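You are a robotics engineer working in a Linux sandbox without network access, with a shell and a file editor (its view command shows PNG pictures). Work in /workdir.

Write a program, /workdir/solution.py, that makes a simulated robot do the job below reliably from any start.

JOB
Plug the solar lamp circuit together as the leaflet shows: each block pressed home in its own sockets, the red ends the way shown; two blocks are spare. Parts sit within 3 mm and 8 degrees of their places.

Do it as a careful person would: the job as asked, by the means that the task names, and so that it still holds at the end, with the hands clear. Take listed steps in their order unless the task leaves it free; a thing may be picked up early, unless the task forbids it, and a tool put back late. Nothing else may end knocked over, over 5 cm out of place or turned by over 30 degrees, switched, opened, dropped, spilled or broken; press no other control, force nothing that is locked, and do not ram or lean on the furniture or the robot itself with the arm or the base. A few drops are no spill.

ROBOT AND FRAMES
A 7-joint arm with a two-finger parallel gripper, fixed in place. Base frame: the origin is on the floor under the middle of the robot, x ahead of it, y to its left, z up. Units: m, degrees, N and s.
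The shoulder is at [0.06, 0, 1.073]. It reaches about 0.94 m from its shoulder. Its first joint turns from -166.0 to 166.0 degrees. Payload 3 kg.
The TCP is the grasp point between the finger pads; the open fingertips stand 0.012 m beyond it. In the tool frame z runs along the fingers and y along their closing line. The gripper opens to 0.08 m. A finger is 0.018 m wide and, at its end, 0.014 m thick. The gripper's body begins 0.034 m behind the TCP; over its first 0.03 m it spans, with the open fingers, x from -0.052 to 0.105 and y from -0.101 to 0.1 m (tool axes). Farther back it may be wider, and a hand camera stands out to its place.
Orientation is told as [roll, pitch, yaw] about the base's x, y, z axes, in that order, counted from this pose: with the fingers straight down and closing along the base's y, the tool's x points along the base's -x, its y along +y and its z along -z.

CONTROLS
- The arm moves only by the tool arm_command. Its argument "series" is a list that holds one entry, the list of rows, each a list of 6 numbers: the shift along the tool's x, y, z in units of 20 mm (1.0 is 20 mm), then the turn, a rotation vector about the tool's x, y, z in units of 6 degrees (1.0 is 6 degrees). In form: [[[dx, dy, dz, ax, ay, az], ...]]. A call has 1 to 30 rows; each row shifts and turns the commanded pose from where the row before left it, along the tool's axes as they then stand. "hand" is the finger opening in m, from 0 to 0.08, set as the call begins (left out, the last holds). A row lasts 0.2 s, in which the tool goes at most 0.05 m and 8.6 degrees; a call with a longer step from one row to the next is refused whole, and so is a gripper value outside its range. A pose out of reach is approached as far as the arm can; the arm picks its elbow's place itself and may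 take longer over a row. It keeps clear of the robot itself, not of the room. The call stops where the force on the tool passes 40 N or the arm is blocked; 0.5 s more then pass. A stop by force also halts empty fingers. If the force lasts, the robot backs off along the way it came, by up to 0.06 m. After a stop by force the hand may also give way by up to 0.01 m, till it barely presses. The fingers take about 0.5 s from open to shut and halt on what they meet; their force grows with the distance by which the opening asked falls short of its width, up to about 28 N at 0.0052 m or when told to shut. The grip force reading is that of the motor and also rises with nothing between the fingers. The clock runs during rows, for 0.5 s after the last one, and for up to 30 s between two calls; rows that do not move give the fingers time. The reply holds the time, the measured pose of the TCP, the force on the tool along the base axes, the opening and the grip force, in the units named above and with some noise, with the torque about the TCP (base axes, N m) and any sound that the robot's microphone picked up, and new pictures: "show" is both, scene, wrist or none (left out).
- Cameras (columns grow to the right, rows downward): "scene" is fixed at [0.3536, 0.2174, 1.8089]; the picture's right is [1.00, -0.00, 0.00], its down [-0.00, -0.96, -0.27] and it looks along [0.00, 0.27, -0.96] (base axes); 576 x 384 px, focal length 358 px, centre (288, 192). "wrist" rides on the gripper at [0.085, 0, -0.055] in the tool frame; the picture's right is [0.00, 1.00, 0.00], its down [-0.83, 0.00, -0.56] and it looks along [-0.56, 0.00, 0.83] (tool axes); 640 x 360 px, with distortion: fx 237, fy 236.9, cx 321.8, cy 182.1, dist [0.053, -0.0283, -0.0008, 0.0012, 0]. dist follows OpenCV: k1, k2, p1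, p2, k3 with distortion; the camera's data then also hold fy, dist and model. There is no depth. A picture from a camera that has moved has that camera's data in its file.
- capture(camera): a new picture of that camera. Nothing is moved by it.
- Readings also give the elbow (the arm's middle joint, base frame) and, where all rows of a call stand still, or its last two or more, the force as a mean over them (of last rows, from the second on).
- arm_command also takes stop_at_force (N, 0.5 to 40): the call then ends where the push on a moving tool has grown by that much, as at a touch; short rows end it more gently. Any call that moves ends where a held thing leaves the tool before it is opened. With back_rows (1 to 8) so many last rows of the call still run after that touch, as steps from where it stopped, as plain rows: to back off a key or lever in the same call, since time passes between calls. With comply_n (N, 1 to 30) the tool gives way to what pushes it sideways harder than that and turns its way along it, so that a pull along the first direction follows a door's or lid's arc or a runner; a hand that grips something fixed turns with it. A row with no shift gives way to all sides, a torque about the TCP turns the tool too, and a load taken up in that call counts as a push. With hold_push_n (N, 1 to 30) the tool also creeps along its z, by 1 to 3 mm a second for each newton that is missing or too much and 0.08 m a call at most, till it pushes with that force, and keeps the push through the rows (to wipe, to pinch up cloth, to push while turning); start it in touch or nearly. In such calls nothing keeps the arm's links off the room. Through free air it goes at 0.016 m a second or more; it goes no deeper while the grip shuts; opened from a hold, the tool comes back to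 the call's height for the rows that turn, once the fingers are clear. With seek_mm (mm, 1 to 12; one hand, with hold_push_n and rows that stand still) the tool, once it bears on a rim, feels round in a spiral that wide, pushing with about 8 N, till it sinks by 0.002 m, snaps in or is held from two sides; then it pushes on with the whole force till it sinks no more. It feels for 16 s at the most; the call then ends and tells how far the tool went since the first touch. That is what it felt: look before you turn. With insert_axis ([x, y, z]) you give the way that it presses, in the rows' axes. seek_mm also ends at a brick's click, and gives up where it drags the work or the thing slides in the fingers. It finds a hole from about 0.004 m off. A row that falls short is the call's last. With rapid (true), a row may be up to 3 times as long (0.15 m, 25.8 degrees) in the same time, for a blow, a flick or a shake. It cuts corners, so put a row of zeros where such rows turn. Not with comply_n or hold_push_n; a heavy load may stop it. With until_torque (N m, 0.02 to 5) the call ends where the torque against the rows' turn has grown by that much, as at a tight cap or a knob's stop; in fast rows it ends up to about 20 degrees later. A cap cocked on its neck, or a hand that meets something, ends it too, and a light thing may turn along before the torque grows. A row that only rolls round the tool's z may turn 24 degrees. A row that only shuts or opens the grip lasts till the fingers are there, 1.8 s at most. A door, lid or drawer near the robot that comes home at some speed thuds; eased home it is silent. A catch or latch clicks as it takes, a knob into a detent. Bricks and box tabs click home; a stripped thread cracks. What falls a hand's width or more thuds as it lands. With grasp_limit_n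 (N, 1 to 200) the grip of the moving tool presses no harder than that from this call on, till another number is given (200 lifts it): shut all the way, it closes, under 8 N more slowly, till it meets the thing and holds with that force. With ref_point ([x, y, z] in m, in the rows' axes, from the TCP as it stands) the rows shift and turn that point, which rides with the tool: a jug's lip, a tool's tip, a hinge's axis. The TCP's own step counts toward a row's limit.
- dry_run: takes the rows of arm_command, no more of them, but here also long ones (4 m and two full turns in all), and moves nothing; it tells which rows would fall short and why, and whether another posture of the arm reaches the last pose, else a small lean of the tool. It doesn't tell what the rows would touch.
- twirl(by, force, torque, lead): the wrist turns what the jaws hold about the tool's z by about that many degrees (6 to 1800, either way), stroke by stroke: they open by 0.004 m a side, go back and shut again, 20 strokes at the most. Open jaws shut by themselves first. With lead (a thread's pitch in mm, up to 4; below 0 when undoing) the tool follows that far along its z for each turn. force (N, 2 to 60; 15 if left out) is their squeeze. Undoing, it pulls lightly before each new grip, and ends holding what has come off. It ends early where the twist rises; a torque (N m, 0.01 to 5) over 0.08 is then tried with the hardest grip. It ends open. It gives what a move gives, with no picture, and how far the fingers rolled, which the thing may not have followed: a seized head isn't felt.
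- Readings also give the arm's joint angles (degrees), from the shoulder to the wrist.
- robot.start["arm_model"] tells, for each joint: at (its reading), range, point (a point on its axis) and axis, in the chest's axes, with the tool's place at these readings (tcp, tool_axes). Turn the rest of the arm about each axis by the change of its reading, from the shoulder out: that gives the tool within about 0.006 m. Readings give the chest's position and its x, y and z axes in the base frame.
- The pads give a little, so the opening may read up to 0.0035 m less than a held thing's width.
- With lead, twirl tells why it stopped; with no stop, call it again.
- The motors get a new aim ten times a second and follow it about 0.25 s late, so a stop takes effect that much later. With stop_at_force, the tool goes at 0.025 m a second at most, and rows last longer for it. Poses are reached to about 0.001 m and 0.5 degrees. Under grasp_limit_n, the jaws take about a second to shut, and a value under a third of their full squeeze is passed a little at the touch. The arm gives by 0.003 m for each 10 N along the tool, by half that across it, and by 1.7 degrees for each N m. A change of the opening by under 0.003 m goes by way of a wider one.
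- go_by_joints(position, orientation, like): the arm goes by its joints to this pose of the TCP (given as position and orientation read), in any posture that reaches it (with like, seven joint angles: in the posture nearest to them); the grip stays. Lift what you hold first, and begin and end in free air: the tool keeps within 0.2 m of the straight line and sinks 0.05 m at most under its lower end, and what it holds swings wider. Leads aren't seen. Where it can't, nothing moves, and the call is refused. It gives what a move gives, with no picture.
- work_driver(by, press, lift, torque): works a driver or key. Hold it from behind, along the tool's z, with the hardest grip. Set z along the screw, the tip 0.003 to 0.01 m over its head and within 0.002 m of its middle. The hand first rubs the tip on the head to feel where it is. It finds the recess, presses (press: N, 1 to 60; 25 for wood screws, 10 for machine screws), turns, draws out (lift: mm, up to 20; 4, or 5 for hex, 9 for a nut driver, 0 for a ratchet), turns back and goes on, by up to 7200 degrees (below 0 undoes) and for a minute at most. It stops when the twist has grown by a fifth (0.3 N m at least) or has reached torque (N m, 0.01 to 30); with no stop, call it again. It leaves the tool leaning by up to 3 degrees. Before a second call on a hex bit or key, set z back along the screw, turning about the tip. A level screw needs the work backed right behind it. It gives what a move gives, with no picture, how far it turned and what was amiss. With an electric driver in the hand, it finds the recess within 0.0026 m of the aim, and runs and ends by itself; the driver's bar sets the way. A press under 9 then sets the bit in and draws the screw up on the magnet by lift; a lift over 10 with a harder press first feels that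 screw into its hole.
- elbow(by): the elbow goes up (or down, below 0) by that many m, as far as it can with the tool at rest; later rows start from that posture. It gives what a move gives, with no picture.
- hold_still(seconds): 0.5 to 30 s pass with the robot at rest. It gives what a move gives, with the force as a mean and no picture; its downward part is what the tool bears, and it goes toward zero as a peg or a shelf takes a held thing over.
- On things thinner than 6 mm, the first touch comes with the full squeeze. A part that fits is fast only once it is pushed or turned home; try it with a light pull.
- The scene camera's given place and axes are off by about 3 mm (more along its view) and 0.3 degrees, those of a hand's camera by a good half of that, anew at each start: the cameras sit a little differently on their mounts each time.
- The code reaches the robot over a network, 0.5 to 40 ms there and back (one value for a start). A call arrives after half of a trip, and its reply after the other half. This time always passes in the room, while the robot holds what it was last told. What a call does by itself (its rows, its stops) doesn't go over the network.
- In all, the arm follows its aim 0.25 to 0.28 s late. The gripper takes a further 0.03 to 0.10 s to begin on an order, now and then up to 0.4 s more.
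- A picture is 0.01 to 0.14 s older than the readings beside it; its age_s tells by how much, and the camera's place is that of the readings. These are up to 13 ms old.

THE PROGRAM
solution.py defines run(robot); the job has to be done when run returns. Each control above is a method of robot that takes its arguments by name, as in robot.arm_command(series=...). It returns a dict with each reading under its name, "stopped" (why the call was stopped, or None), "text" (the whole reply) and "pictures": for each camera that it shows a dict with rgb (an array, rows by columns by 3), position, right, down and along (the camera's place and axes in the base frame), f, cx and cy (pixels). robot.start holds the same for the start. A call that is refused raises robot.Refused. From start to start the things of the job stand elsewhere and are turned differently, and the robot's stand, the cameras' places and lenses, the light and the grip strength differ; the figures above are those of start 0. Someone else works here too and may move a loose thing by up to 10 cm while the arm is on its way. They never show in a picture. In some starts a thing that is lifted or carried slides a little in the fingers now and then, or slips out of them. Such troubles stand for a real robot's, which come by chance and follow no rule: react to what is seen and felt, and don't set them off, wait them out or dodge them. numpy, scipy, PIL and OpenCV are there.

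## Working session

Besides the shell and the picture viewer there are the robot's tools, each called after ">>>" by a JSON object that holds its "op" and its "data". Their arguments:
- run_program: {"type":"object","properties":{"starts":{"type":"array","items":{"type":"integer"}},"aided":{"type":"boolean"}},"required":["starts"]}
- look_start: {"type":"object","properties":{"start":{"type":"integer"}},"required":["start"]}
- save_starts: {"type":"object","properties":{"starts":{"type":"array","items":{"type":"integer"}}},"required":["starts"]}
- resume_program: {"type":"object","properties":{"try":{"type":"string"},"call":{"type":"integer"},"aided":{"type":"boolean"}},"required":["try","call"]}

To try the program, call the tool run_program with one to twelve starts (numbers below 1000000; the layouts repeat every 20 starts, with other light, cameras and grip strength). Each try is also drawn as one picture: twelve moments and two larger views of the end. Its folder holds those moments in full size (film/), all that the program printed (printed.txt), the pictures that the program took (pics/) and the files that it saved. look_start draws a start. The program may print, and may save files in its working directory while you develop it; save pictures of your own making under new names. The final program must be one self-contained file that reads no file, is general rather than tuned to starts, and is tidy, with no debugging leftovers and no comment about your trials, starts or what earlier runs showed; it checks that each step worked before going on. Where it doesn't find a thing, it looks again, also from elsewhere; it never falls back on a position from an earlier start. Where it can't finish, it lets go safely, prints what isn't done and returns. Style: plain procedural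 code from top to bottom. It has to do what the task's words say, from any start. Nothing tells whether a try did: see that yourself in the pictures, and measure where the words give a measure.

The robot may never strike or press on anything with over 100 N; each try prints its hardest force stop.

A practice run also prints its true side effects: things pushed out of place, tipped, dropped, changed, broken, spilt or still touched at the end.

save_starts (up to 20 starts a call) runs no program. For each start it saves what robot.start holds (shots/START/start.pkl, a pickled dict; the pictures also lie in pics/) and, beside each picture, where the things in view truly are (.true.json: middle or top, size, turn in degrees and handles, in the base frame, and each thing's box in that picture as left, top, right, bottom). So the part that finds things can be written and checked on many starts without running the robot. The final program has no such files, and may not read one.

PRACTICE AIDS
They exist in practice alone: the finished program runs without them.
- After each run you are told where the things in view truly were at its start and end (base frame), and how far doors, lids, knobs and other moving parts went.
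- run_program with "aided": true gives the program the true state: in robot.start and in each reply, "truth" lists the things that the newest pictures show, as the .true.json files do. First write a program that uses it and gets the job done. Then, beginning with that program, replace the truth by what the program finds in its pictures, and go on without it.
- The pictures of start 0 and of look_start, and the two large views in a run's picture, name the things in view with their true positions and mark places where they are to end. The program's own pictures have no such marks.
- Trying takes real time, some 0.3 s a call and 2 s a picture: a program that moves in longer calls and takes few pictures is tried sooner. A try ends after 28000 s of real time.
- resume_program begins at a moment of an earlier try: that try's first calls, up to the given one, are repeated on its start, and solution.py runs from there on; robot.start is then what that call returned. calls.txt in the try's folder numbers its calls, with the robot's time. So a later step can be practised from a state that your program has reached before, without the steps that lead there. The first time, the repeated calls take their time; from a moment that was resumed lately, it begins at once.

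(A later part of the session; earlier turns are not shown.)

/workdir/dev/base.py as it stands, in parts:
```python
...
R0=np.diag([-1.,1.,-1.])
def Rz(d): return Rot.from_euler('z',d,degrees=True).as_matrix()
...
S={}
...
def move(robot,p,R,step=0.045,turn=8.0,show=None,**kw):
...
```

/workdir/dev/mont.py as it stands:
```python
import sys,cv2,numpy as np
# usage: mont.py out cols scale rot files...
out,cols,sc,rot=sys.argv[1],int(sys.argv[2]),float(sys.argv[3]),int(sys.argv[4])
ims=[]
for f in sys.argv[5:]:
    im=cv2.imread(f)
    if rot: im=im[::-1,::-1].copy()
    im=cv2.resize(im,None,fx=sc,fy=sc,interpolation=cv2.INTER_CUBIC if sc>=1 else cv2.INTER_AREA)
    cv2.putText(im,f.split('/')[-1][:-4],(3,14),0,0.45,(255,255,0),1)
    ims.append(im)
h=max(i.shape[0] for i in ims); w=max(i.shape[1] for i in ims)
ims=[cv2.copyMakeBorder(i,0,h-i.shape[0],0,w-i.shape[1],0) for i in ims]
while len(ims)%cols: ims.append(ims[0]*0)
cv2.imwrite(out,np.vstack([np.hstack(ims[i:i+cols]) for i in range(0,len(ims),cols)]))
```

View /workdir/pics/a.png

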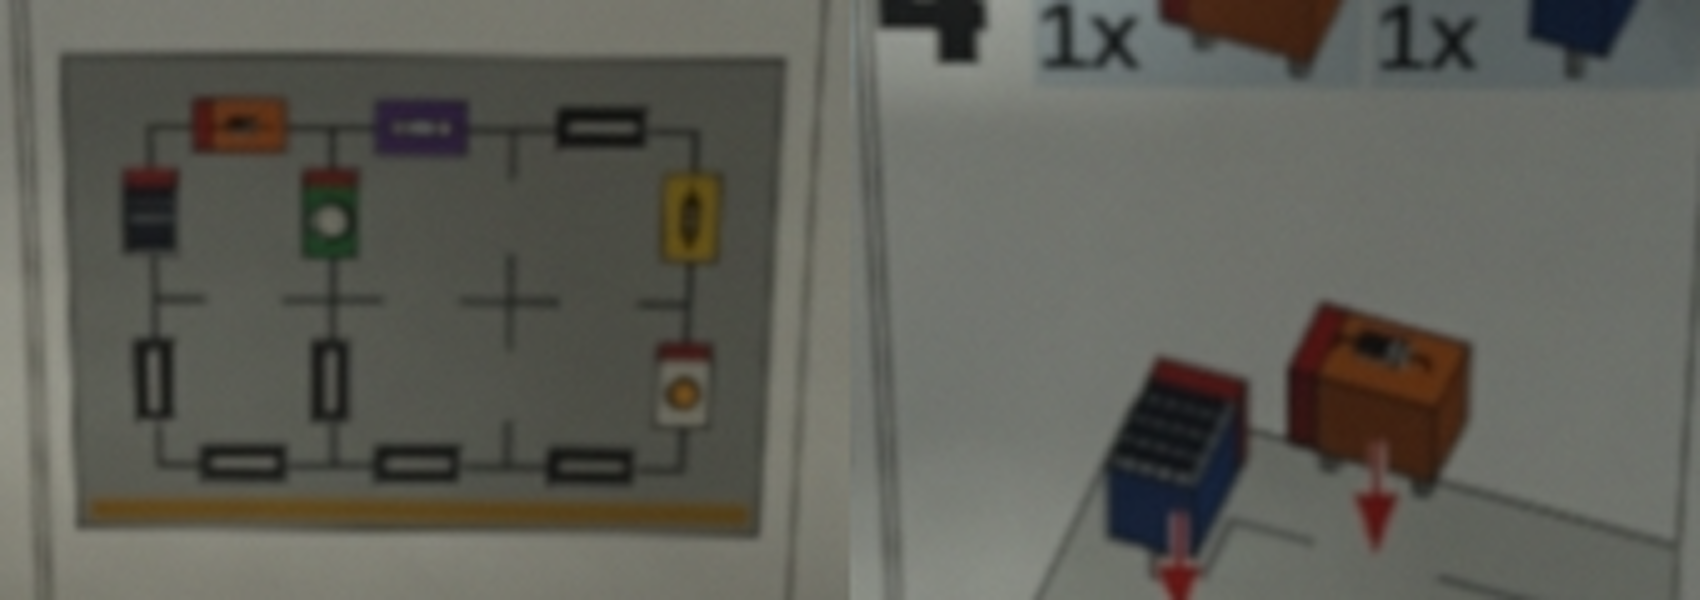

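View /workdir/pics/b.png

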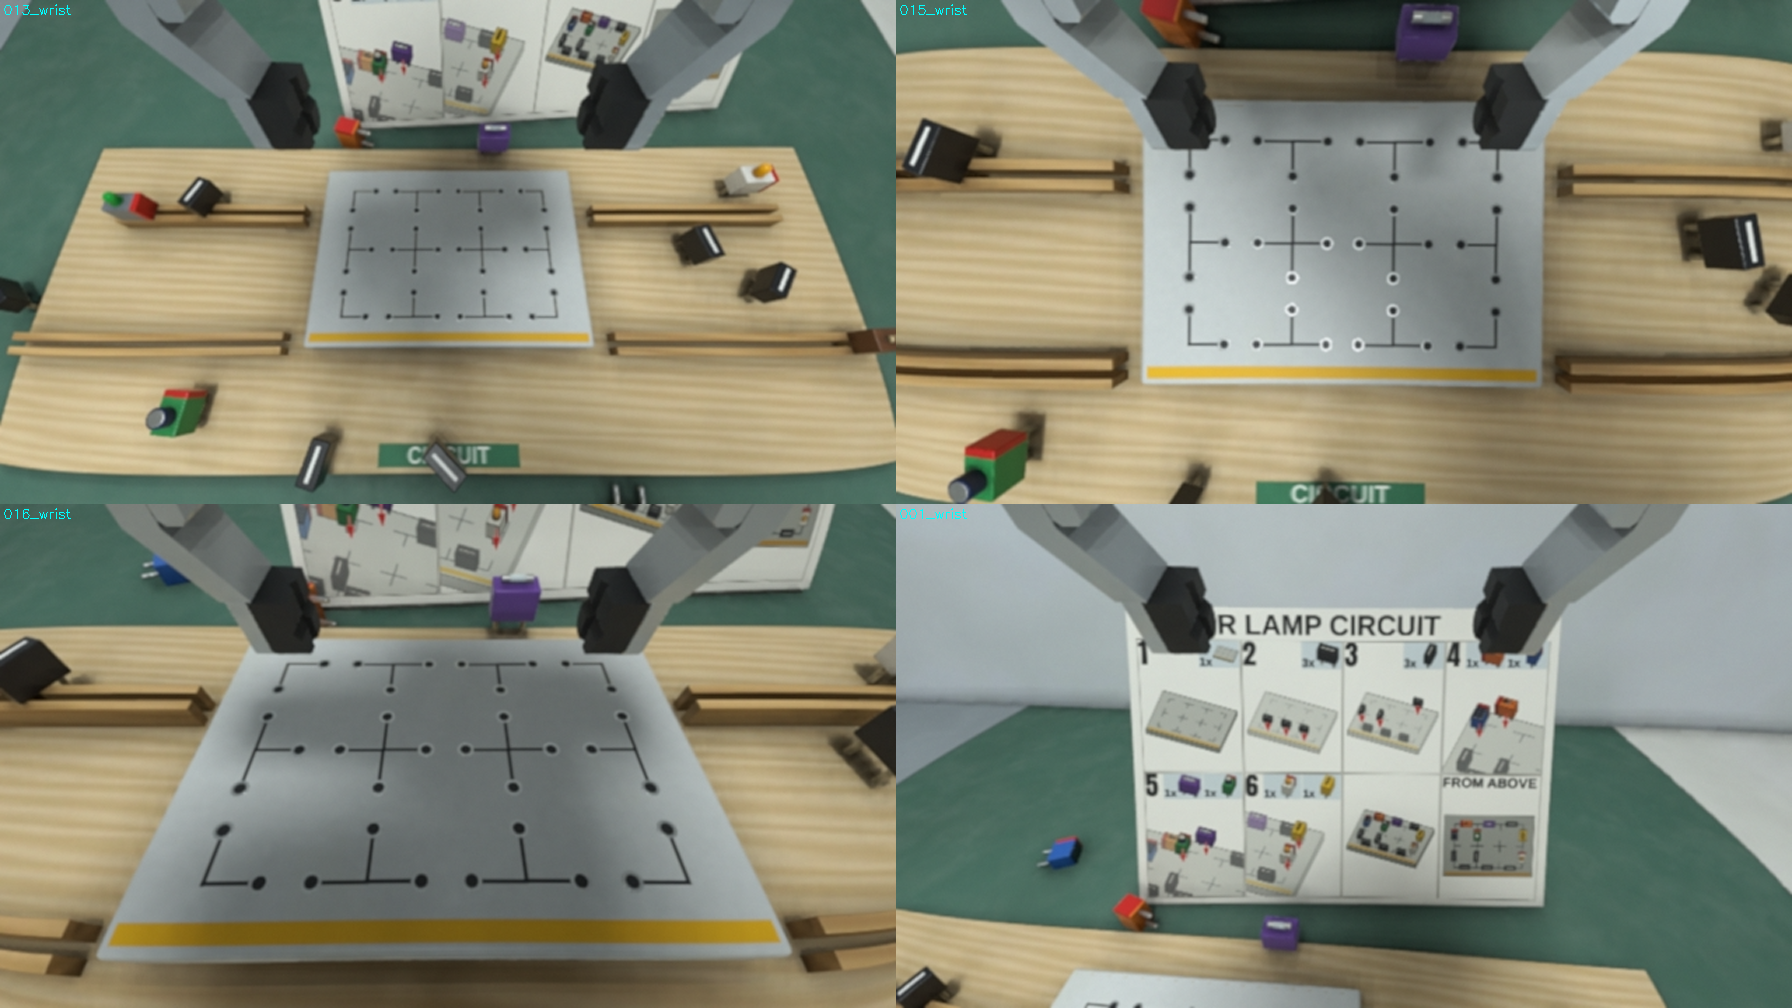

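```bash
cd /workdir; cat > dev/cam.py <<'EOF'
import numpy as np, cv2, json
def load(path):
    d=json.load(open(path+'.json')); d['rgb']=cv2.imread(path+'.png')[:,:,::-1].copy()
    for k in ('position','right','down','along'): d[k]=np.array(d[k])
    return d
def proj(c,P):
    R=np.array([c['right'],c['down'],c['along']]); q=(P-c['position'])@R.T
    x=q[...,0]/q[...,2]; y=q[...,1]/q[...,2]
    k1,k2,p1,p2,k3=c.get('dist',[0]*5); r2=x*x+y*y; g=1+k1*r2+k2*r2*r2+k3*r2**3
    xd=x*g+2*p1*x*y+p2*(r2+2*x*x); yd=y*g+p1*(r2+2*y*y)+2*p2*x*y
    return np.stack([xd*c['f']+c['cx'],yd*c.get('fy',c['f'])+c['cy']],-1)
def ortho(c,o,yaw,w,h,res):
    a=np.radians(yaw); ex=np.array([np.cos(a),np.sin(a),0]); ey=np.array([-np.sin(a),np.cos(a),0])
    u,v=np.meshgrid(np.arange(-w/2,w/2,res),-np.arange(-h/2,h/2,res))
    px=proj(c,np.array(o)+u[...,None]*ex+v[...,None]*ey).astype(np.float32)
    return cv2.remap(c['rgb'],px[...,0],px[...,1],cv2.INTER_CUBIC)
EOF
python3 -c "
import sys; sys.path.insert(0,'dev')
from cam import *
P='runs/003_start5/pics/'
ims=[ortho(load(P+n),[0.3323,0.4737,0.781],-45,0.26,0.2,0.0003) for n in ('015_wrist','016_wrist')]
for im in ims:
    for x in (-.09,-.03,.03,.09):
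        for y in (-.06,0,.06):
            cv2.circle(im,(int((x+.13)/.0003),int((.1-y)/.0003)),2,(255,0,0),-1)
            for dx,dy in ((.0205,0),(-.0205,0),(0,.0205),(0,-.0205)):
                cv2.circle(im,(int((x+dx+.13)/.0003),int((.1-y-dy)/.0003)),1,(255,255,0),-1)
cv2.imwrite('pics/a.png',np.hstack(ims)[:,:,::-1])
"
```

```text
(no output)
```

View /workdir/pics/a.png

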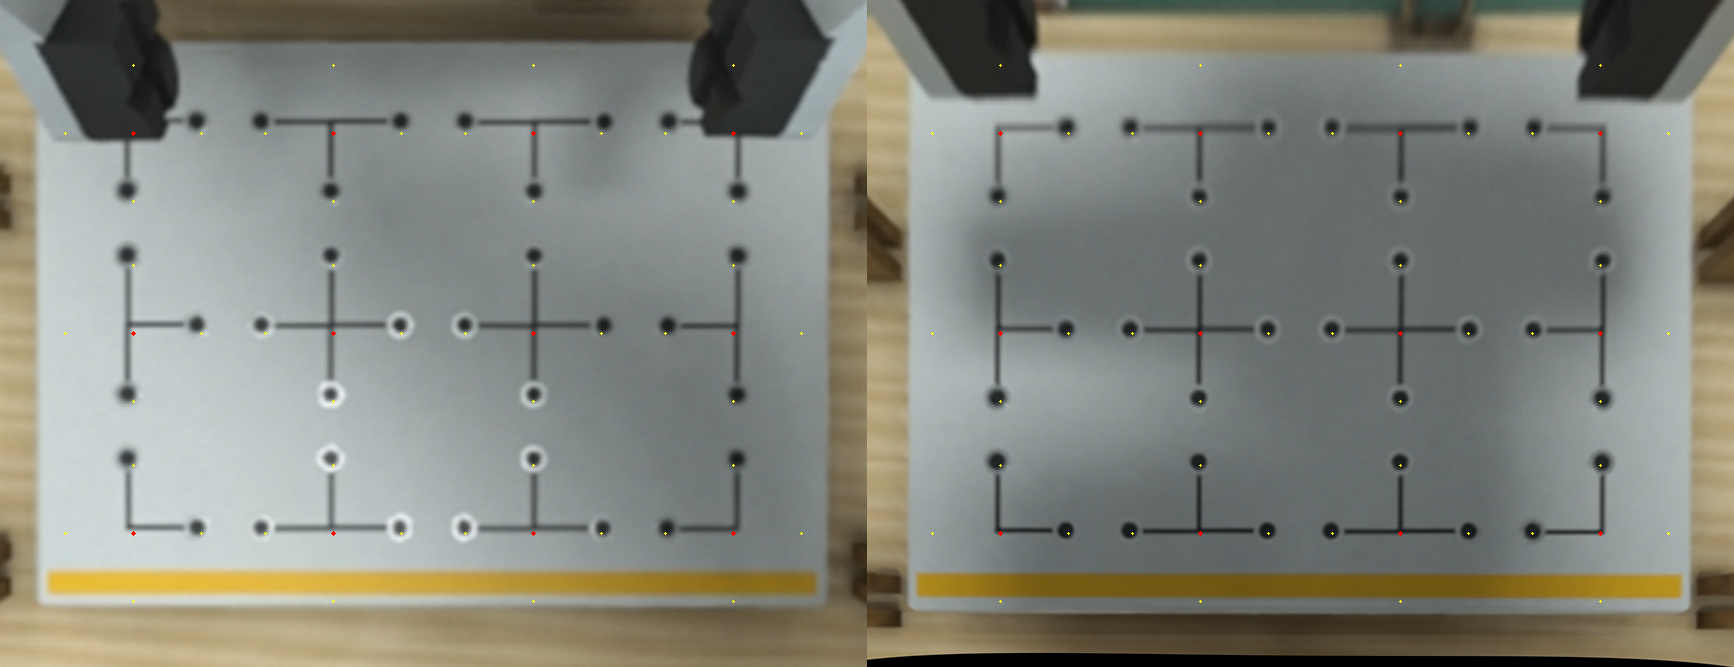

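```bash
cd /workdir; cat dev/base.py > solution.py; cat >> solution.py <<'EOF'
def run(robot):
    S['r']=robot.start
    def go(p,R):
        e=Rot.from_matrix(R@R0.T).as_euler('xyz',degrees=True)
        try:
            S['r']=robot.go_by_joints(position=list(p),orientation=list(e))
        except robot.Refused as x:
            print('refused',x); return
        r=robot.capture(camera='scene'); print(S['r']['text'])
    move(robot,[0.45,0.2,1.35],R0)
    # tool z along +y base, tool y vertical
    go([0.42,0.38,1.5],np.array([[1.,0,0],[0,0,1],[0,-1,0]]))
    go([0.42,0.38,1.5],np.array([[-1.,0,0],[0,0,1],[0,1,0]]))
    go([0.42,0.38,1.5],np.array([[0,1.,0],[0,0,1],[1,0,0]]))
    go([0.42,0.38,1.5],np.array([[0,-1.,0],[0,0,1],[-1,0,0]]))
    r=robot.arm_command(series=[[[0]*6]*3],hand=0.02,show='both')
    print(robot.dry_run(series=[[[0,0,20,0,0,0]]]))
EOF
```

```text
(no output)
```

>>> {"op": "run_program", "data": {"starts": [0]}}

```text
start 0: the program ran to its end; ended at 23 s after 11 calls; force stops 0; side effects: none; picture: runs/004_start0/film.png
truly, at the start (base frame, m): solar block middle [0.153, 0.699, 0.778], turned -132.0 degrees; diode block middle [0.305, 0.544, 0.78], turned -146.0 degrees; capacitor block middle [0.288, 0.798, 0.784], turned 75.0 degrees; fuse block middle [0.566, 0.272, 0.78], turned -149.0 degrees; resistor block middle [0.12, 0.66, 0.78], turned 169.0 degrees; lamp block middle [0.508, 0.319, 0.783], turned -119.0 degrees; link block middle [0.17, 0.629, 0.777], turned 0.0 degrees; link block middle [0.687, 0.395, 0.777], turned -165.0 degrees; link block middle [0.092, 0.735, 0.777], turned 134.0 degrees; link block middle [0.713, 0.44, 0.777], turned -67.0 degrees; link block middle [0.307, 0.746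, 0.779], turned -68.0 degrees; link block middle [0.716, 0.496, 0.768], turned -180.0 degrees; spare resistor block middle [0.59, 0.315, 0.782], turned -45.0 degrees
truly, at the end (base frame, m): solar block middle [0.153, 0.699, 0.778], turned -132.0 degrees; capacitor block middle [0.288, 0.798, 0.784], turned 75.0 degrees; resistor block middle [0.12, 0.66, 0.78], turned 169.0 degrees; link block middle [0.17, 0.629, 0.777], turned 0.0 degrees; link block middle [0.092, 0.735, 0.777], turned 134.0 degrees; link block middle [0.307, 0.746, 0.779], turned -68.0 degrees
err [-3.4 -1.4 -2.4] 0.0 [15.7, -17.4, 8.9, 95.9, 2.7, 101.3, 24.7] 2.5
clock: 7.9
position: [0.42, 0.3804, 1.5003]
orientation: [-90.2, 0.1, -179.9]
contact_force: [-0.7, 0.4, 0.7]
moment: [-0.02, -0.02, 0.02]
gripper_width: 0.0801
gripper_force: 0.0
joint angles: [20.3, -25.0, 8.3, 111.9, 92.2, 62.1, -177.0]
elbow: [0.0012, -0.0114, 1.3967]
chest position: [-0.0001, -0.0, 1.0729]
chest axes: [[1.0, 0.0, 0.0], [0.0, 1.0, 0.0], [0.0, 0.0, 1.0]]
clock: 13.0
position: [0.4196, 0.3802, 1.5]
orientation: [90.0, -0.1, -0.1]
contact_force: [0.3, 0.5, 0.2]
moment: [-0.02, 0.02, 0.01]
gripper_width: 0.0801
gripper_force: 0.1
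joint angles: [30.2, -24.8, 1.7, 112.1, 89.1, 58.2, 3.0]
elbow: [0.0089, -0.0283, 1.3968]
chest position: [-0.0001, -0.0, 1.0729]
chest axes: [[1.0, 0.0, 0.0], [0.0, 1.0, 0.0], [0.0, 0.0, 1.0]]
clock: 15.9
position: [0.4199, 0.3799, 1.4998]
orientation: [-134.1, 89.7, 135.7]
contact_force: [0.5, 0.3, -0.4]
moment: [-0.01, 0.01, -0.01]
gripper_width: 0.0801
gripper_force: 0.1
joint angles: [29.9, -24.9, 1.8, 112.2, 89.4, 58.2, 93.2]
elbow: [0.0075, -0.027, 1.3953]
chest position: [-0.0001, -0.0, 1.0729]
chest axes: [[1.0, 0.0, 0.0], [0.0, 1.0, 0.0], [0.0, 0.0, 1.0]]
clock: 21.0
position: [0.4203, 0.3797, 1.5003]
orientation: [28.7, -89.8, 61.4]
contact_force: [0.2, -0.1, -0.1]
moment: [0.0, 0.03, -0.02]
gripper_width: 0.0801
gripper_force: 0.1
joint angles: [28.8, -24.7, 2.4, 111.9, 89.2, 59.1, -86.6]
elbow: [0.0095, -0.0217, 1.3932]
chest position: [-0.0001, -0.0, 1.0729]
chest axes: [[1.0, 0.0, 0.0], [0.0, 1.0, 0.0], [0.0, 0.0, 1.0]]
{'stopped': None, 'text': 'would fall short: row 1 (row 1: the arm is stretched; short by 0.03 m and 0.0 degrees; no clear posture reaches the last pose from here)', 'would fall short': 'row 1 (row 1: the arm is stretched; short by 0.03 m and 0.0 degrees; no clear posture reaches the last pose from here)', 'pictures': {}}
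```

```bash
cd /workdir; P=runs/004_start0/pics; ls $P; python3 -c "
import sys,glob; sys.path.insert(0,'dev')
from cam import *
fs=sorted(glob.glob('$P/*scene.png'))[1:5]
ims=[]
for f in fs:
    c=load(f[:-4]); im=ortho(c,[0.42,0.28,1.5],0,0.30,0.30,0.0004)
    for k in range(-7,8):
        x=int(375+k*50); cv2.line(im,(x,0),(x,749),(255,255,0) if k else (255,0,0),1); cv2.line(im,(0,x),(749,x),(255,255,0) if k!=-5 else (255,0,0),1)
    ims.append(im)
cv2.imwrite('pics/a.png',np.vstack([np.hstack(ims[:2]),np.hstack(ims[2:])])[:,:,::-1])
"
```

```text
000_scene.json
000_scene.png
000_wrist.json
000_wrist.png
004_scene.json
004_scene.png
007_scene.json
007_scene.png
009_scene.json
009_scene.png
011_scene.json
011_scene.png
012_scene.json
012_scene.png
012_wrist.json
012_wrist.png
```

View /workdir/pics/a.png

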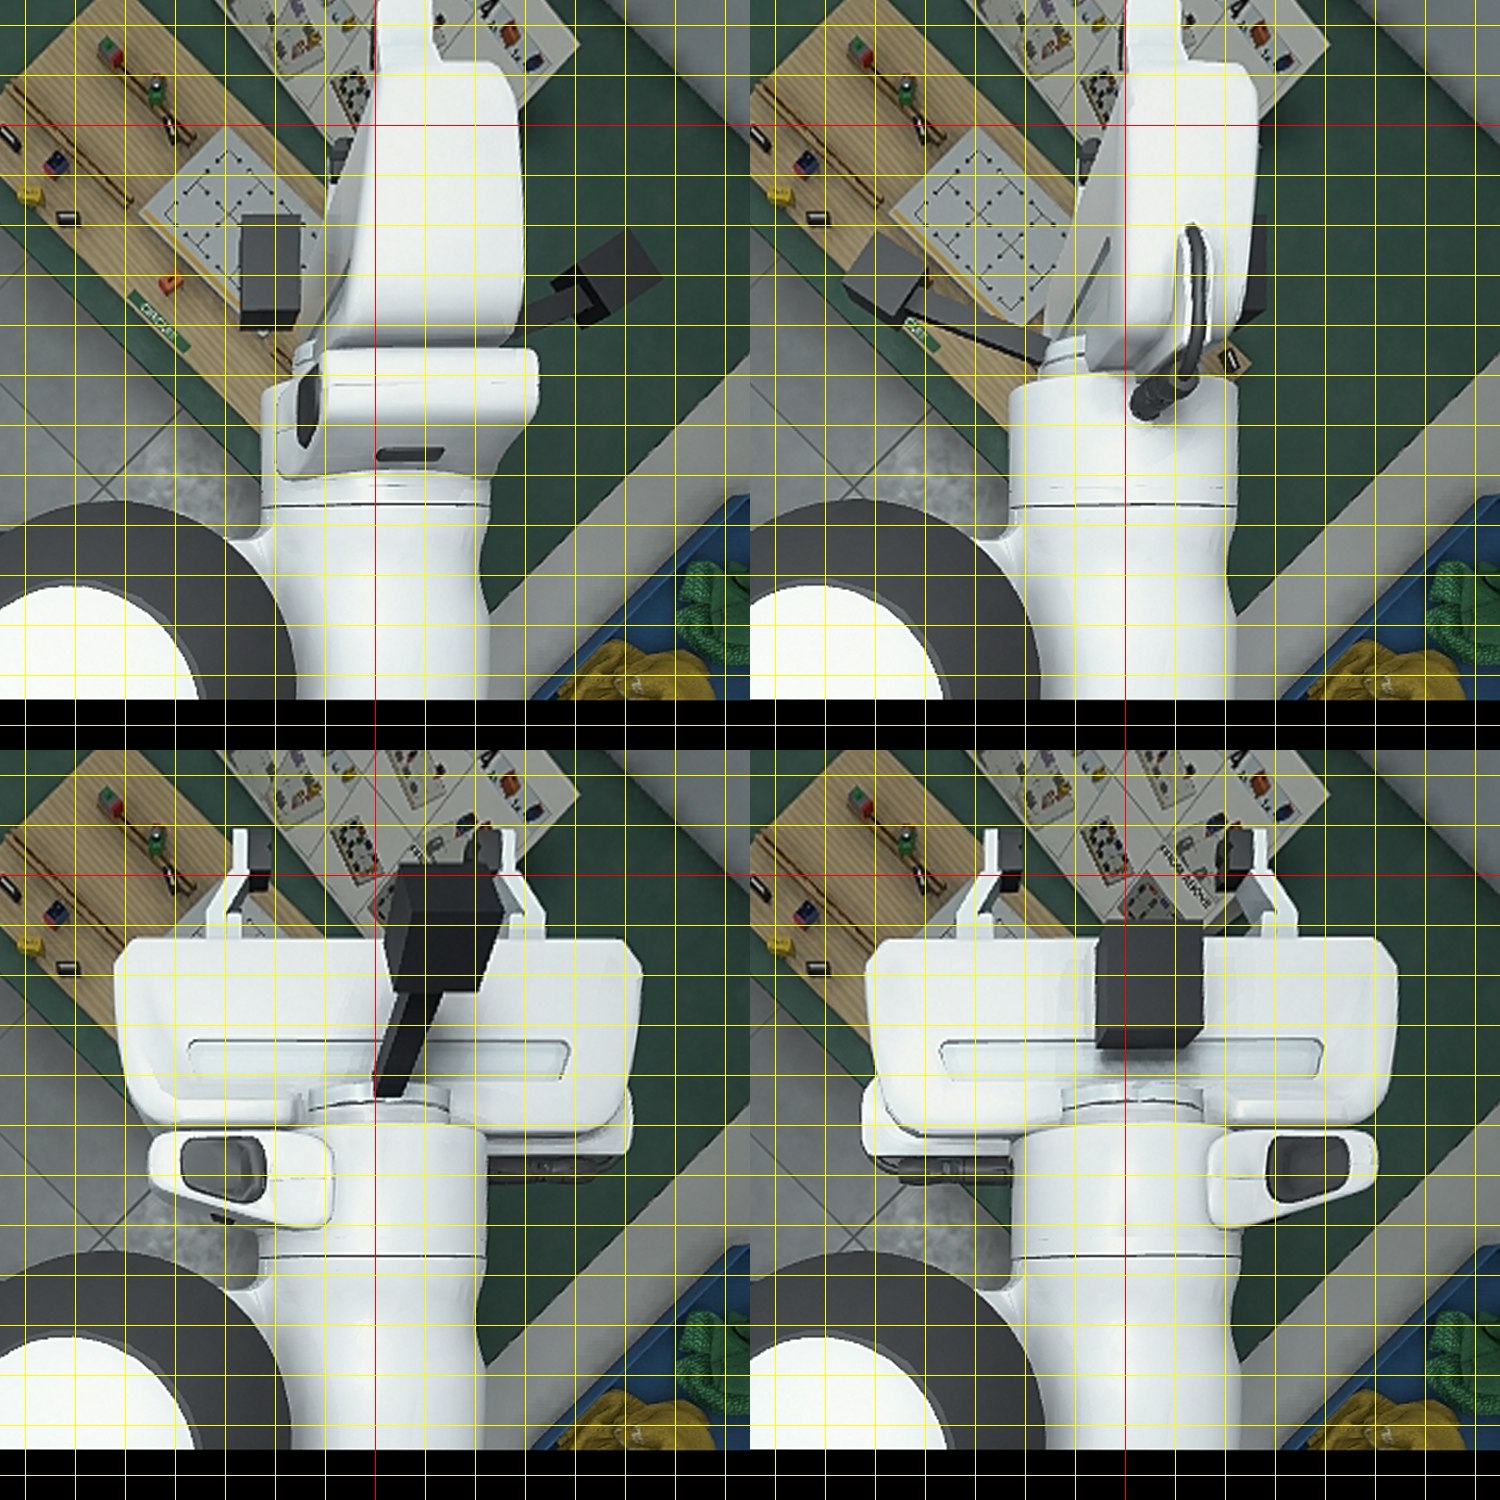

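```bash
cd /workdir; cat dev/base.py > solution.py; cat >> solution.py <<'EOF'
def rd(tag=''):
    r=S['r']; print(tag,r['position'],r['orientation'],r['contact_force'],r['moment'],r['gripper_width'],r['gripper_force'],r['stopped'],[ (k,v) for k,v in r.items() if k not in ('position','orientation','contact_force','moment','gripper_width','gripper_force','stopped','text','pictures','truth','joint angles','elbow','chest position','chest axes','clock') and not k.startswith('joints')])
def still(robot,n=2,**kw):
    S['r']=robot.arm_command(series=[[[0]*6]*n],**kw); return S['r']
def dz(robot,mm,n=1,**kw):
    S['r']=robot.arm_command(series=[[[0,0,mm/20/n,0,0,0]]*n+[[0]*6]*2],**kw); return S['r']
def run(robot):
    S['r']=robot.start
    pc=np.array([0.33234,0.47376,0.781]); P=Rz(-45)
    b=np.array([0.215,0.361,0.789])
    move(robot,b+[0,0,0.08],Rz(92)@R0,hand=0.04,show='wrist')
    move(robot,b+[0,0,0.03],Rz(92)@R0,show='wrist')
    move(robot,b,Rz(92)@R0,step=0.01,show='wrist'); rd('at')
    still(robot,5,hand=0.0,show='wrist'); rd('shut')
    move(robot,b+[0,0,0.06],Rz(92)@R0,step=0.02,show='wrist'); rd('up')
    t=pc+P@[-0.03,-0.03,0]
    for off in ([0,0,0],[0.001,0,0],[0.002,0,0],[0,0.002,0],[0.003,0,0]):
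        print('offset',off)
        move(robot,t+P@off+[0,0,0.04],Rz(45)@R0)
        move(robot,t+P@off+[0,0,0.032],Rz(45)@R0,show='wrist'); rd('above')
        for i in range(14):
            dz(robot,1.5); rd(i)
            if S['r']['contact_force'][2]>25 or S['r']['stopped']: break
        still(robot,2,show='wrist'); print([x for x in S['r']['truth'] if np.hypot(*(x['centre'][:2]-t[:2]))<0.02])
        for i in range(4):
            dz(robot,-3); rd('pull')
        dz(robot,-15,3); rd('pull')
EOF
```

```text
(no output)
```

>>> {"op": "run_program", "data": {"starts": [5], "aided": true}}

```text
start 5: the program ran to its end; ended at 128 s after 111 calls; force stops 0; side effects: circuit black x00 is still touched; picture: runs/005_start5/film.png
truly, at the start (base frame, m): solar block middle [0.31, 0.789, 0.759], turned 68.0 degrees; diode block middle [0.358, 0.644, 0.765], turned -138.0 degrees; capacitor block middle [0.1, 0.523, 0.782], turned 40.0 degrees; fuse block middle [0.45, 0.526, 0.78], turned 134.0 degrees; resistor block middle [0.284, 0.236, 0.759], turned 132.0 degrees; lamp block middle [0.583, 0.321, 0.783], turned -41.0 degrees; link block middle [0.215, 0.361, 0.777], turned 92.0 degrees; link block middle [0.503, 0.26, 0.777], turned -171.0 degrees; link block middle [0.031, 0.72, 0.768], turned -87.0 degrees; link block middle [0.153, 0.426, 0.777], turned 29.0 degrees; link block middle [0.206, 0.67, 0.779], turned -155.0 degrees; link block middle [0.491, 0.319, 0.777], turned 57.0 degrees; spare resistor block middle [0.519, 0.174, 0.782], turned -45.0 degrees; socket panel middle [0.332, 0.474, 0.77], turned -45.0 degrees; circuit work board middle [0.315, 0.456, 0.762], turned -45.0 degrees; circuit leaflet middle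 [0.583, 0.597, 0.883], turned -41.0 degrees
truly, at the end (base frame, m): solar block middle [0.31, 0.789, 0.759], turned 68.0 degrees; diode block middle [0.358, 0.644, 0.765], turned -138.0 degrees; capacitor block middle [0.101, 0.523, 0.782], turned 40.0 degrees; resistor block middle [0.284, 0.236, 0.759], turned 132.0 degrees; lamp block middle [0.583, 0.321, 0.783], turned -42.0 degrees; link block middle [0.292, 0.471, 0.807], turned 45.0 degrees; link block middle [0.031, 0.72, 0.768], turned -87.0 degrees; link block middle [0.153, 0.426, 0.777], turned 29.0 degrees; link block middle [0.206, 0.67, 0.779], turned -155.0 degrees; link block middle [0.492, 0.319, 0.777], turned 57.0 degrees; socket panel middle [0.333, 0.472, 0.77], turned -44.0 degrees; circuit work board middle [0.315, 0.456, 0.762], turned -45.0 degrees; spare lamp block middle [0.156, 0.706, 0.785], turned -45.0 degrees; circuit leaflet middle [0.583, 0.597, 0.883], turned -41.0 degrees
3, -0.1, 45.0] [-1.1, -0.6, 1.9] [-0.02, 0.03, -0.01] 0.0136 32.6 None [('mean force', [-0.44, 0.16, 1.29])]
3 [0.2916, 0.4718, 0.8091] [0.4, -0.2, 45.0] [-1.2, 1.2, 3.9] [0.0, 0.04, 0.01] 0.0136 33.3 None [('mean force', [-1.56, 1.19, 3.92])]
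4 [0.2912, 0.4717, 0.8089] [0.4, -0.2, 45.0] [-2.5, -0.2, 8.1] [0.02, 0.1, 0.03] 0.0136 32.6 None [('mean force', [-2.67, -0.24, 8.47])]
5 [0.2908, 0.4718, 0.8085] [0.4, -0.2, 45.0] [-3.1, -1.2, 11.0] [-0.02, 0.1, 0.01] 0.0137 32.8 None [('mean force', [-3.04, -0.84, 10.78])]
6 [0.2906, 0.4717, 0.8026] [0.4, 0.0, 45.1] [-2.3, 0.9, 0.2] [0.0, 0.07, -0.01] 0.0136 33.1 None [('mean force', [-3.55, 0.99, 1.36])]
7 [0.2907, 0.4717, 0.801] [0.4, 0.0, 45.1] [-3.1, 1.5, 1.2] [0.01, 0.08, 0.01] 0.0136 32.7 None [('mean force', [-2.99, 0.71, 1.11])]
8 [0.2908, 0.4717, 0.7996] [0.4, -0.1, 45.1] [-3.7, 1.0, 0.9] [0.01, 0.06, 0.01] 0.0136 32.8 None [('mean force', [-3.11, 0.97, 1.16])]
9 [0.2907, 0.4718, 0.7986] [0.4, -0.1, 45.0] [-3.1, 0.8, -0.1] [0.03, 0.05, 0.04] 0.0136 32.8 None [('mean force', [-3.21, 1.34, 1.13])]
10 [0.29, 0.4718, 0.7968] [0.2, -0.1, 45.0] [-5.0, 1.0, 1.6] [-0.02, -0.07, 0.03] 0.0137 33.0 None [('mean force', [-4.08, 0.87, 1.86]), ('heard', 'snap')]
11 [0.29, 0.4718, 0.7968] [0.2, -0.1, 45.1] [-7.4, -0.1, 5.1] [-0.04, -0.02, 0.0] 0.0137 32.9 None [('mean force', [-6.86, 0.31, 5.42])]
12 [0.29, 0.4718, 0.7968] [0.2, -0.1, 45.1] [-6.9, -2.6, 8.4] [-0.07, -0.07, -0.05] 0.0136 33.1 None [('mean force', [-6.79, -2.85, 8.42])]
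13 [0.29, 0.4718, 0.7968] [0.2, -0.1, 45.1] [-7.4, -3.8, 12.5] [-0.09, -0.03, 0.0] 0.0136 33.3 None [('mean force', [-7.04, -3.94, 12.67])]
[{'name': 'link block', 'centre': [0.291, 0.472, 0.785], 'size': [0.03, 0.014, 0.036], 'yaw': 45.0, 'tilt': 0, 'foot_top_z': [0.767, 0.803]}]
pull [0.2901, 0.4719, 0.7968] [0.2, -0.1, 45.1] [-6.0, -1.6, 5.1] [-0.03, -0.02, 0.02] 0.0136 33.3 None [('mean force', [-5.84, -2.09, 6.02])]
pull [0.2901, 0.4718, 0.7968] [0.2, -0.1, 45.1] [-6.4, 2.7, -1.9] [0.01, -0.09, -0.01] 0.0136 32.9 None [('mean force', [-5.55, 2.82, -1.76])]
pull [0.2909, 0.4709, 0.8007] [0.4, 0.0, 45.3] [-3.0, 1.3, -0.9] [0.04, 0.09, 0.03] 0.0136 33.1 None [('mean force', [-3.11, 1.21, -1.2]), ('heard', 'pop')]
pull [0.2909, 0.4711, 0.8035] [0.3, 0.1, 45.2] [-2.4, -0.6, -0.2] [-0.04, 0.06, 0.0] 0.0136 32.8 None [('mean force', [-2.89, -0.33, -1.08])]
pull [0.2916, 0.471, 0.8188] [0.3, 0.0, 45.2] [0.9, 0.1, 0.1] [0.01, 0.03, -0.04] 0.0136 33.0 None [('mean force', [-0.09, -0.02, 0.1])]
```

```bash
cd /workdir; sed "s/'mean force', //; s/None//" runs/005_start5/printed.txt | cut -c1-190 | awk 'NR<32 || /offset|heard|name/ || (NR>55 && NR<75)'; P=runs/005_start5/pics; ls $P | grep png | tr '\n' ' '; python3 dev/mont.py pics/b.png 2 1.4 1 $(ls $P/*wrist.png | sed -n '3p;4p;6p;7p;8p;13p')
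```

```text
err [-0.8  0.3 -0.7] 0.44 [56.0, -1.9, 11.1, 157.5, 0.3, 24.5, -25.5] 3.1
err [0.2 0.9 0.4] 0.54 [55.5, 7.9, 10.2, 157.0, -4.0, 15.0, -22.2] 4.0
err [ 0.5 -1.2 -0.3] 0.1 [57.7, 14.1, 6.8, 155.9, -9.3, 10.2, -18.7] 5.4
at [0.2155, 0.3598, 0.7887] [0.0, 0.0, 92.1] [-0.3, -0.3, 0.2] [-0.01, 0.01, 0.01] 0.0402 0.0  []
shut [0.2155, 0.36, 0.7885] [0.0, 0.0, 92.1] [0.7, 0.2, -0.3] [-0.03, 0.02, -0.04] 0.0137 32.5  [([-0.01, 0.2, -0.06])]
err [-0.8 -0.3  0.2] 0.17 [54.4, 1.7, 12.2, 157.6, -1.0, 20.8, -24.6] 8.7
up [0.2142, 0.3607, 0.8492] [0.1, 0.1, 92.1] [-0.9, -1.1, -0.2] [-0.03, 0.02, 0.0] 0.0137 32.9  []
offset [0, 0, 0]
err [ 2.2  0.9 -0.2] 0.41 [62.3, 22.1, 1.5, 131.5, -1.3, 26.3, 20.2] 10.4
err [-0.5 -0.8 -0.2] 0.25 [62.3, 23.0, 1.6, 131.8, -1.5, 25.1, 19.9] 11.1
above [0.2894, 0.473, 0.8128] [0.1, -0.1, 45.2] [0.1, -0.2, -0.4] [-0.01, 0.04, 0.0] 0.0137 32.8  []
0 [0.2892, 0.4731, 0.8118] [0.1, -0.1, 45.2] [1.0, -0.1, 0.7] [0.0, 0.02, 0.0] 0.0137 32.5  [([-0.36, -0.05, -0.34])]
1 [0.2893, 0.473, 0.8096] [0.1, -0.1, 45.2] [-1.8, 0.0, -0.3] [-0.05, 0.0, -0.02] 0.0137 32.7  [([0.05, -0.05, -0.13])]
2 [0.2893, 0.4732, 0.8086] [0.1, -0.1, 45.2] [-0.1, 0.3, 0.0] [0.01, 0.02, -0.02] 0.0137 33.0  [([-0.12, -0.03, -0.47])]
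3 [0.2894, 0.4731, 0.8076] [0.0, -0.1, 45.2] [0.7, -0.5, -0.1] [-0.02, -0.02, 0.0] 0.0137 33.0  [([0.05, -0.52, 0.0])]
4 [0.2895, 0.473, 0.8053] [0.1, -0.1, 45.2] [0.9, 0.0, -1.1] [-0.04, 0.0, 0.0] 0.0137 33.0  [([0.05, -0.11, -0.25])]
5 [0.2893, 0.4732, 0.8044] [0.1, -0.1, 45.2] [0.8, -1.0, -0.5] [-0.01, -0.01, 0.01] 0.0137 32.5  [([-0.07, -0.05, 0.07])]
6 [0.2894, 0.4732, 0.8033] [0.1, -0.1, 45.2] [-0.1, -0.6, -0.1] [0.03, 0.0, -0.01] 0.0137 33.0  [([-0.06, 0.06, -0.06])]
7 [0.2893, 0.473, 0.8018] [0.1, -0.1, 45.2] [-0.7, 0.1, -0.6] [0.02, -0.01, 0.01] 0.0137 32.9  [([0.16, 0.06, -0.08])]
8 [0.2895, 0.4731, 0.7997] [0.1, -0.1, 45.2] [0.2, -0.2, 0.4] [0.0, 0.01, 0.01] 0.0137 33.1  [([-0.04, 0.28, -0.61])]
9 [0.2893, 0.473, 0.7987] [0.1, -0.1, 45.2] [-0.2, 0.2, -0.2] [0.03, -0.03, -0.02] 0.0137 33.2  [([0.01, 0.46, -0.18])]
10 [0.2896, 0.4732, 0.7979] [0.1, -0.1, 45.2] [-0.3, 0.8, 1.0] [-0.01, 0.01, -0.02] 0.0136 33.2  [([0.0, -0.21, 1.31])]
11 [0.2892, 0.4729, 0.7968] [-0.2, 0.0, 45.3] [0.9, -2.9, 3.2] [-0.05, -0.01, 0.04] 0.0136 33.3  [([0.39, -2.0, 3.26]), ('heard', 'snap')]
12 [0.2892, 0.4729, 0.7968] [-0.2, 0.0, 45.3] [-0.5, -1.7, 7.1] [-0.07, -0.06, 0.03] 0.0136 32.9  [([-0.7, -1.96, 7.62])]
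13 [0.2892, 0.4729, 0.7968] [-0.1, -0.1, 45.3] [-2.3, -3.2, 10.2] [-0.04, 0.03, 0.03] 0.0136 32.9  [([-1.06, -2.73, 10.23])]
[{'name': 'link block', 'centre': [0.29, 0.473, 0.785], 'size': [0.03, 0.014, 0.036], 'yaw': 45.0, 'tilt': 0, 'foot_top_z': [0.767, 0.803]}]
pull [0.2892, 0.4729, 0.7968] [-0.1, 0.0, 45.3] [-0.7, 0.0, 3.2] [-0.03, -0.02, 0.04] 0.0136 32.8  [([-0.32, -0.39, 2.92])]
pull [0.2891, 0.4729, 0.7987] [-0.1, 0.0, 45.3] [0.4, -0.4, 0.7] [-0.02, -0.02, -0.03] 0.0136 32.8  [([1.44, 1.06, -0.72]), ('heard', 'pop')]
pull [0.2892, 0.473, 0.8014] [-0.1, 0.0, 45.3] [-0.2, -0.1, 0.5] [-0.01, 0.01, 0.0] 0.0136 33.0  [([0.04, 0.27, 0.09])]
pull [0.2891, 0.4727, 0.804] [-0.1, 0.0, 45.3] [0.2, 0.1, -0.1] [-0.02, -0.02, 0.01] 0.0136 33.4  [([0.02, -0.3, -0.03])]
pull [0.2889, 0.473, 0.8191] [-0.1, 0.0, 45.3] [-0.6, 0.2, 0.3] [-0.02, 0.03, 0.03] 0.0136 32.5  [([0.1, 0.04, 0.48])]
offset [0.001, 0, 0]
11 [0.2893, 0.4722, 0.7967] [-0.1, 0.0, 45.4] [-2.7, 0.5, 2.8] [-0.01, 0.05, 0.08] 0.0137 32.9  [([-2.54, 1.11, 2.57]), ('heard', 'snap')]
[{'name': 'link block', 'centre': [0.29, 0.473, 0.785], 'size': [0.03, 0.014, 0.036], 'yaw': 45.0, 'tilt': 0, 'foot_top_z': [0.767, 0.803]}]
pull [0.29, 0.4722, 0.8004] [-0.1, 0.1, 45.3] [-3.2, -1.0, -1.1] [-0.04, 0.02, -0.03] 0.0136 33.0  [([-1.81, -1.39, -0.6]), ('heard', 'pop')]
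offset [0.002, 0, 0]
err [ 0.1  0.7 -0.3] 0.22 [61.8, 21.9, 1.9, 131.8, -1.9, 26.3, 20.5] 59.2
err [-0.5 -0.8  0.4] 0.54 [61.4, 22.8, 2.3, 132.2, -1.4, 24.7, 20.0] 60.0
above [0.2908, 0.4715, 0.8134] [0.4, -0.3, 44.8] [0.0, 0.3, 0.5] [-0.06, 0.04, -0.01] 0.0136 33.2  []
0 [0.2912, 0.4721, 0.8115] [0.4, -0.2, 44.8] [0.6, -1.0, 0.3] [0.01, 0.0, -0.01] 0.0136 33.1  [([-0.17, 0.08, 0.15])]
1 [0.2912, 0.4719, 0.8101] [0.4, -0.2, 44.8] [0.3, 0.1, -0.7] [-0.03, 0.0, -0.01] 0.0136 33.3  [([-0.12, -0.11, -0.22])]
2 [0.2912, 0.4719, 0.8095] [0.4, -0.2, 44.8] [-0.4, -0.4, 2.1] [-0.01, 0.05, -0.02] 0.0136 32.7  [([-0.65, -0.3, 1.65])]
3 [0.2908, 0.4719, 0.8091] [0.4, -0.2, 44.8] [-1.6, -1.4, 3.8] [-0.03, 0.07, 0.02] 0.0136 33.4  [([-1.2, -1.37, 3.98])]
4 [0.2907, 0.4718, 0.8088] [0.4, 0.0, 44.9] [-4.7, -3.4, 7.7] [-0.1, 0.1, 0.01] 0.0136 33.1  [([-3.74, -3.43, 7.74])]
5 [0.2899, 0.4716, 0.8075] [0.5, 0.0, 44.9] [-3.0, 0.3, 1.2] [0.02, 0.07, 0.0] 0.0137 33.1  [([-4.26, -3.88, 9.42])]
6 [0.2899, 0.4719, 0.803] [0.4, 0.0, 44.9] [-2.6, -0.8, 0.4] [-0.05, 0.04, 0.02] 0.0136 33.2  [([-2.65, -1.05, 0.62])]
7 [0.29, 0.4716, 0.8018] [0.5, -0.1, 44.9] [-3.6, 0.0, 1.1] [-0.03, 0.09, 0.0] 0.0136 33.0  [([-3.25, -0.85, 1.48])]
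8 [0.2899, 0.4718, 0.7996] [0.4, -0.1, 44.9] [-2.3, -1.0, 0.6] [-0.01, 0.02, 0.01] 0.0136 33.6  [([-2.92, -1.21, 0.68])]
9 [0.2902, 0.4719, 0.7983] [0.4, -0.1, 44.9] [-2.6, -1.3, 0.2] [0.0, 0.04, 0.02] 0.0136 33.1  [([-2.95, -0.7, 1.49])]
10 [0.29, 0.4719, 0.7977] [0.4, -0.1, 44.9] [-2.7, -1.6, 2.4] [-0.03, 0.05, -0.01] 0.0136 32.7  [([-3.42, -1.1, 2.55])]
11 [0.2899, 0.4717, 0.7968] [0.2, -0.1, 45.0] [-7.3, -0.6, 5.1] [-0.06, -0.04, -0.05] 0.0136 32.8  [([-6.21, -2.01, 5.19]), ('heard', 'snap')]
12 [0.2899, 0.4717, 0.7968] [0.2, -0.1, 45.0] [-6.6, -4.1, 8.3] [-0.09, 0.01, -0.05] 0.0136 32.7  [([-7.32, -3.4, 8.13])]
13 [0.29, 0.4717, 0.7968] [0.2, -0.1, 45.0] [-7.8, -4.7, 13.3] [-0.1, 0.02, -0.04] 0.0136 33.0  [([-8.15, -4.87, 12.48])]
[{'name': 'link block', 'centre': [0.29, 0.472, 0.785], 'size': [0.03, 0.014, 0.036], 'yaw': 45.0, 'tilt': 0, 'foot_top_z': [0.767, 0.803]}]
pull [0.2903, 0.4719, 0.8006] [0.3, 0.0, 45.0] [-2.4, -2.2, 0.2] [0.01, 0.04, 0.01] 0.0136 33.3  [([-2.45, -1.3, -0.21]), ('heard', 'pop')]
offset [0, 0.002, 0]
[{'name': 'link block', 'centre': [0.292, 0.477, 0.799], 'size': [0.03, 0.014, 0.036], 'yaw': 45.0, 'tilt': 0, 'foot_top_z': [0.781, 0.817]}]
offset [0.003, 0, 0]
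10 [0.29, 0.4718, 0.7968] [0.2, -0.1, 45.0] [-5.0, 1.0, 1.6] [-0.02, -0.07, 0.03] 0.0137 33.0  [([-4.08, 0.87, 1.86]), ('heard', 'snap')]
[{'name': 'link block', 'centre': [0.291, 0.472, 0.785], 'size': [0.03, 0.014, 0.036], 'yaw': 45.0, 'tilt': 0, 'foot_top_z': [0.767, 0.803]}]
pull [0.2909, 0.4709, 0.8007] [0.4, 0.0, 45.3] [-3.0, 1.3, -0.9] [0.04, 0.09, 0.03] 0.0136 33.1  [([-3.11, 1.21, -1.2]), ('heard', 'pop')]
000_scene.png 000_wrist.png 001_wrist.png 002_wrist.png 003_wrist.png 005_wrist.png 006_wrist.png 008_wrist.png 026_wrist.png 035_wrist.png 053_wrist.png 061_wrist.png 079_wrist.png 087_wrist.png 101_wrist.png 109_wrist.png 126_wrist.png 
```

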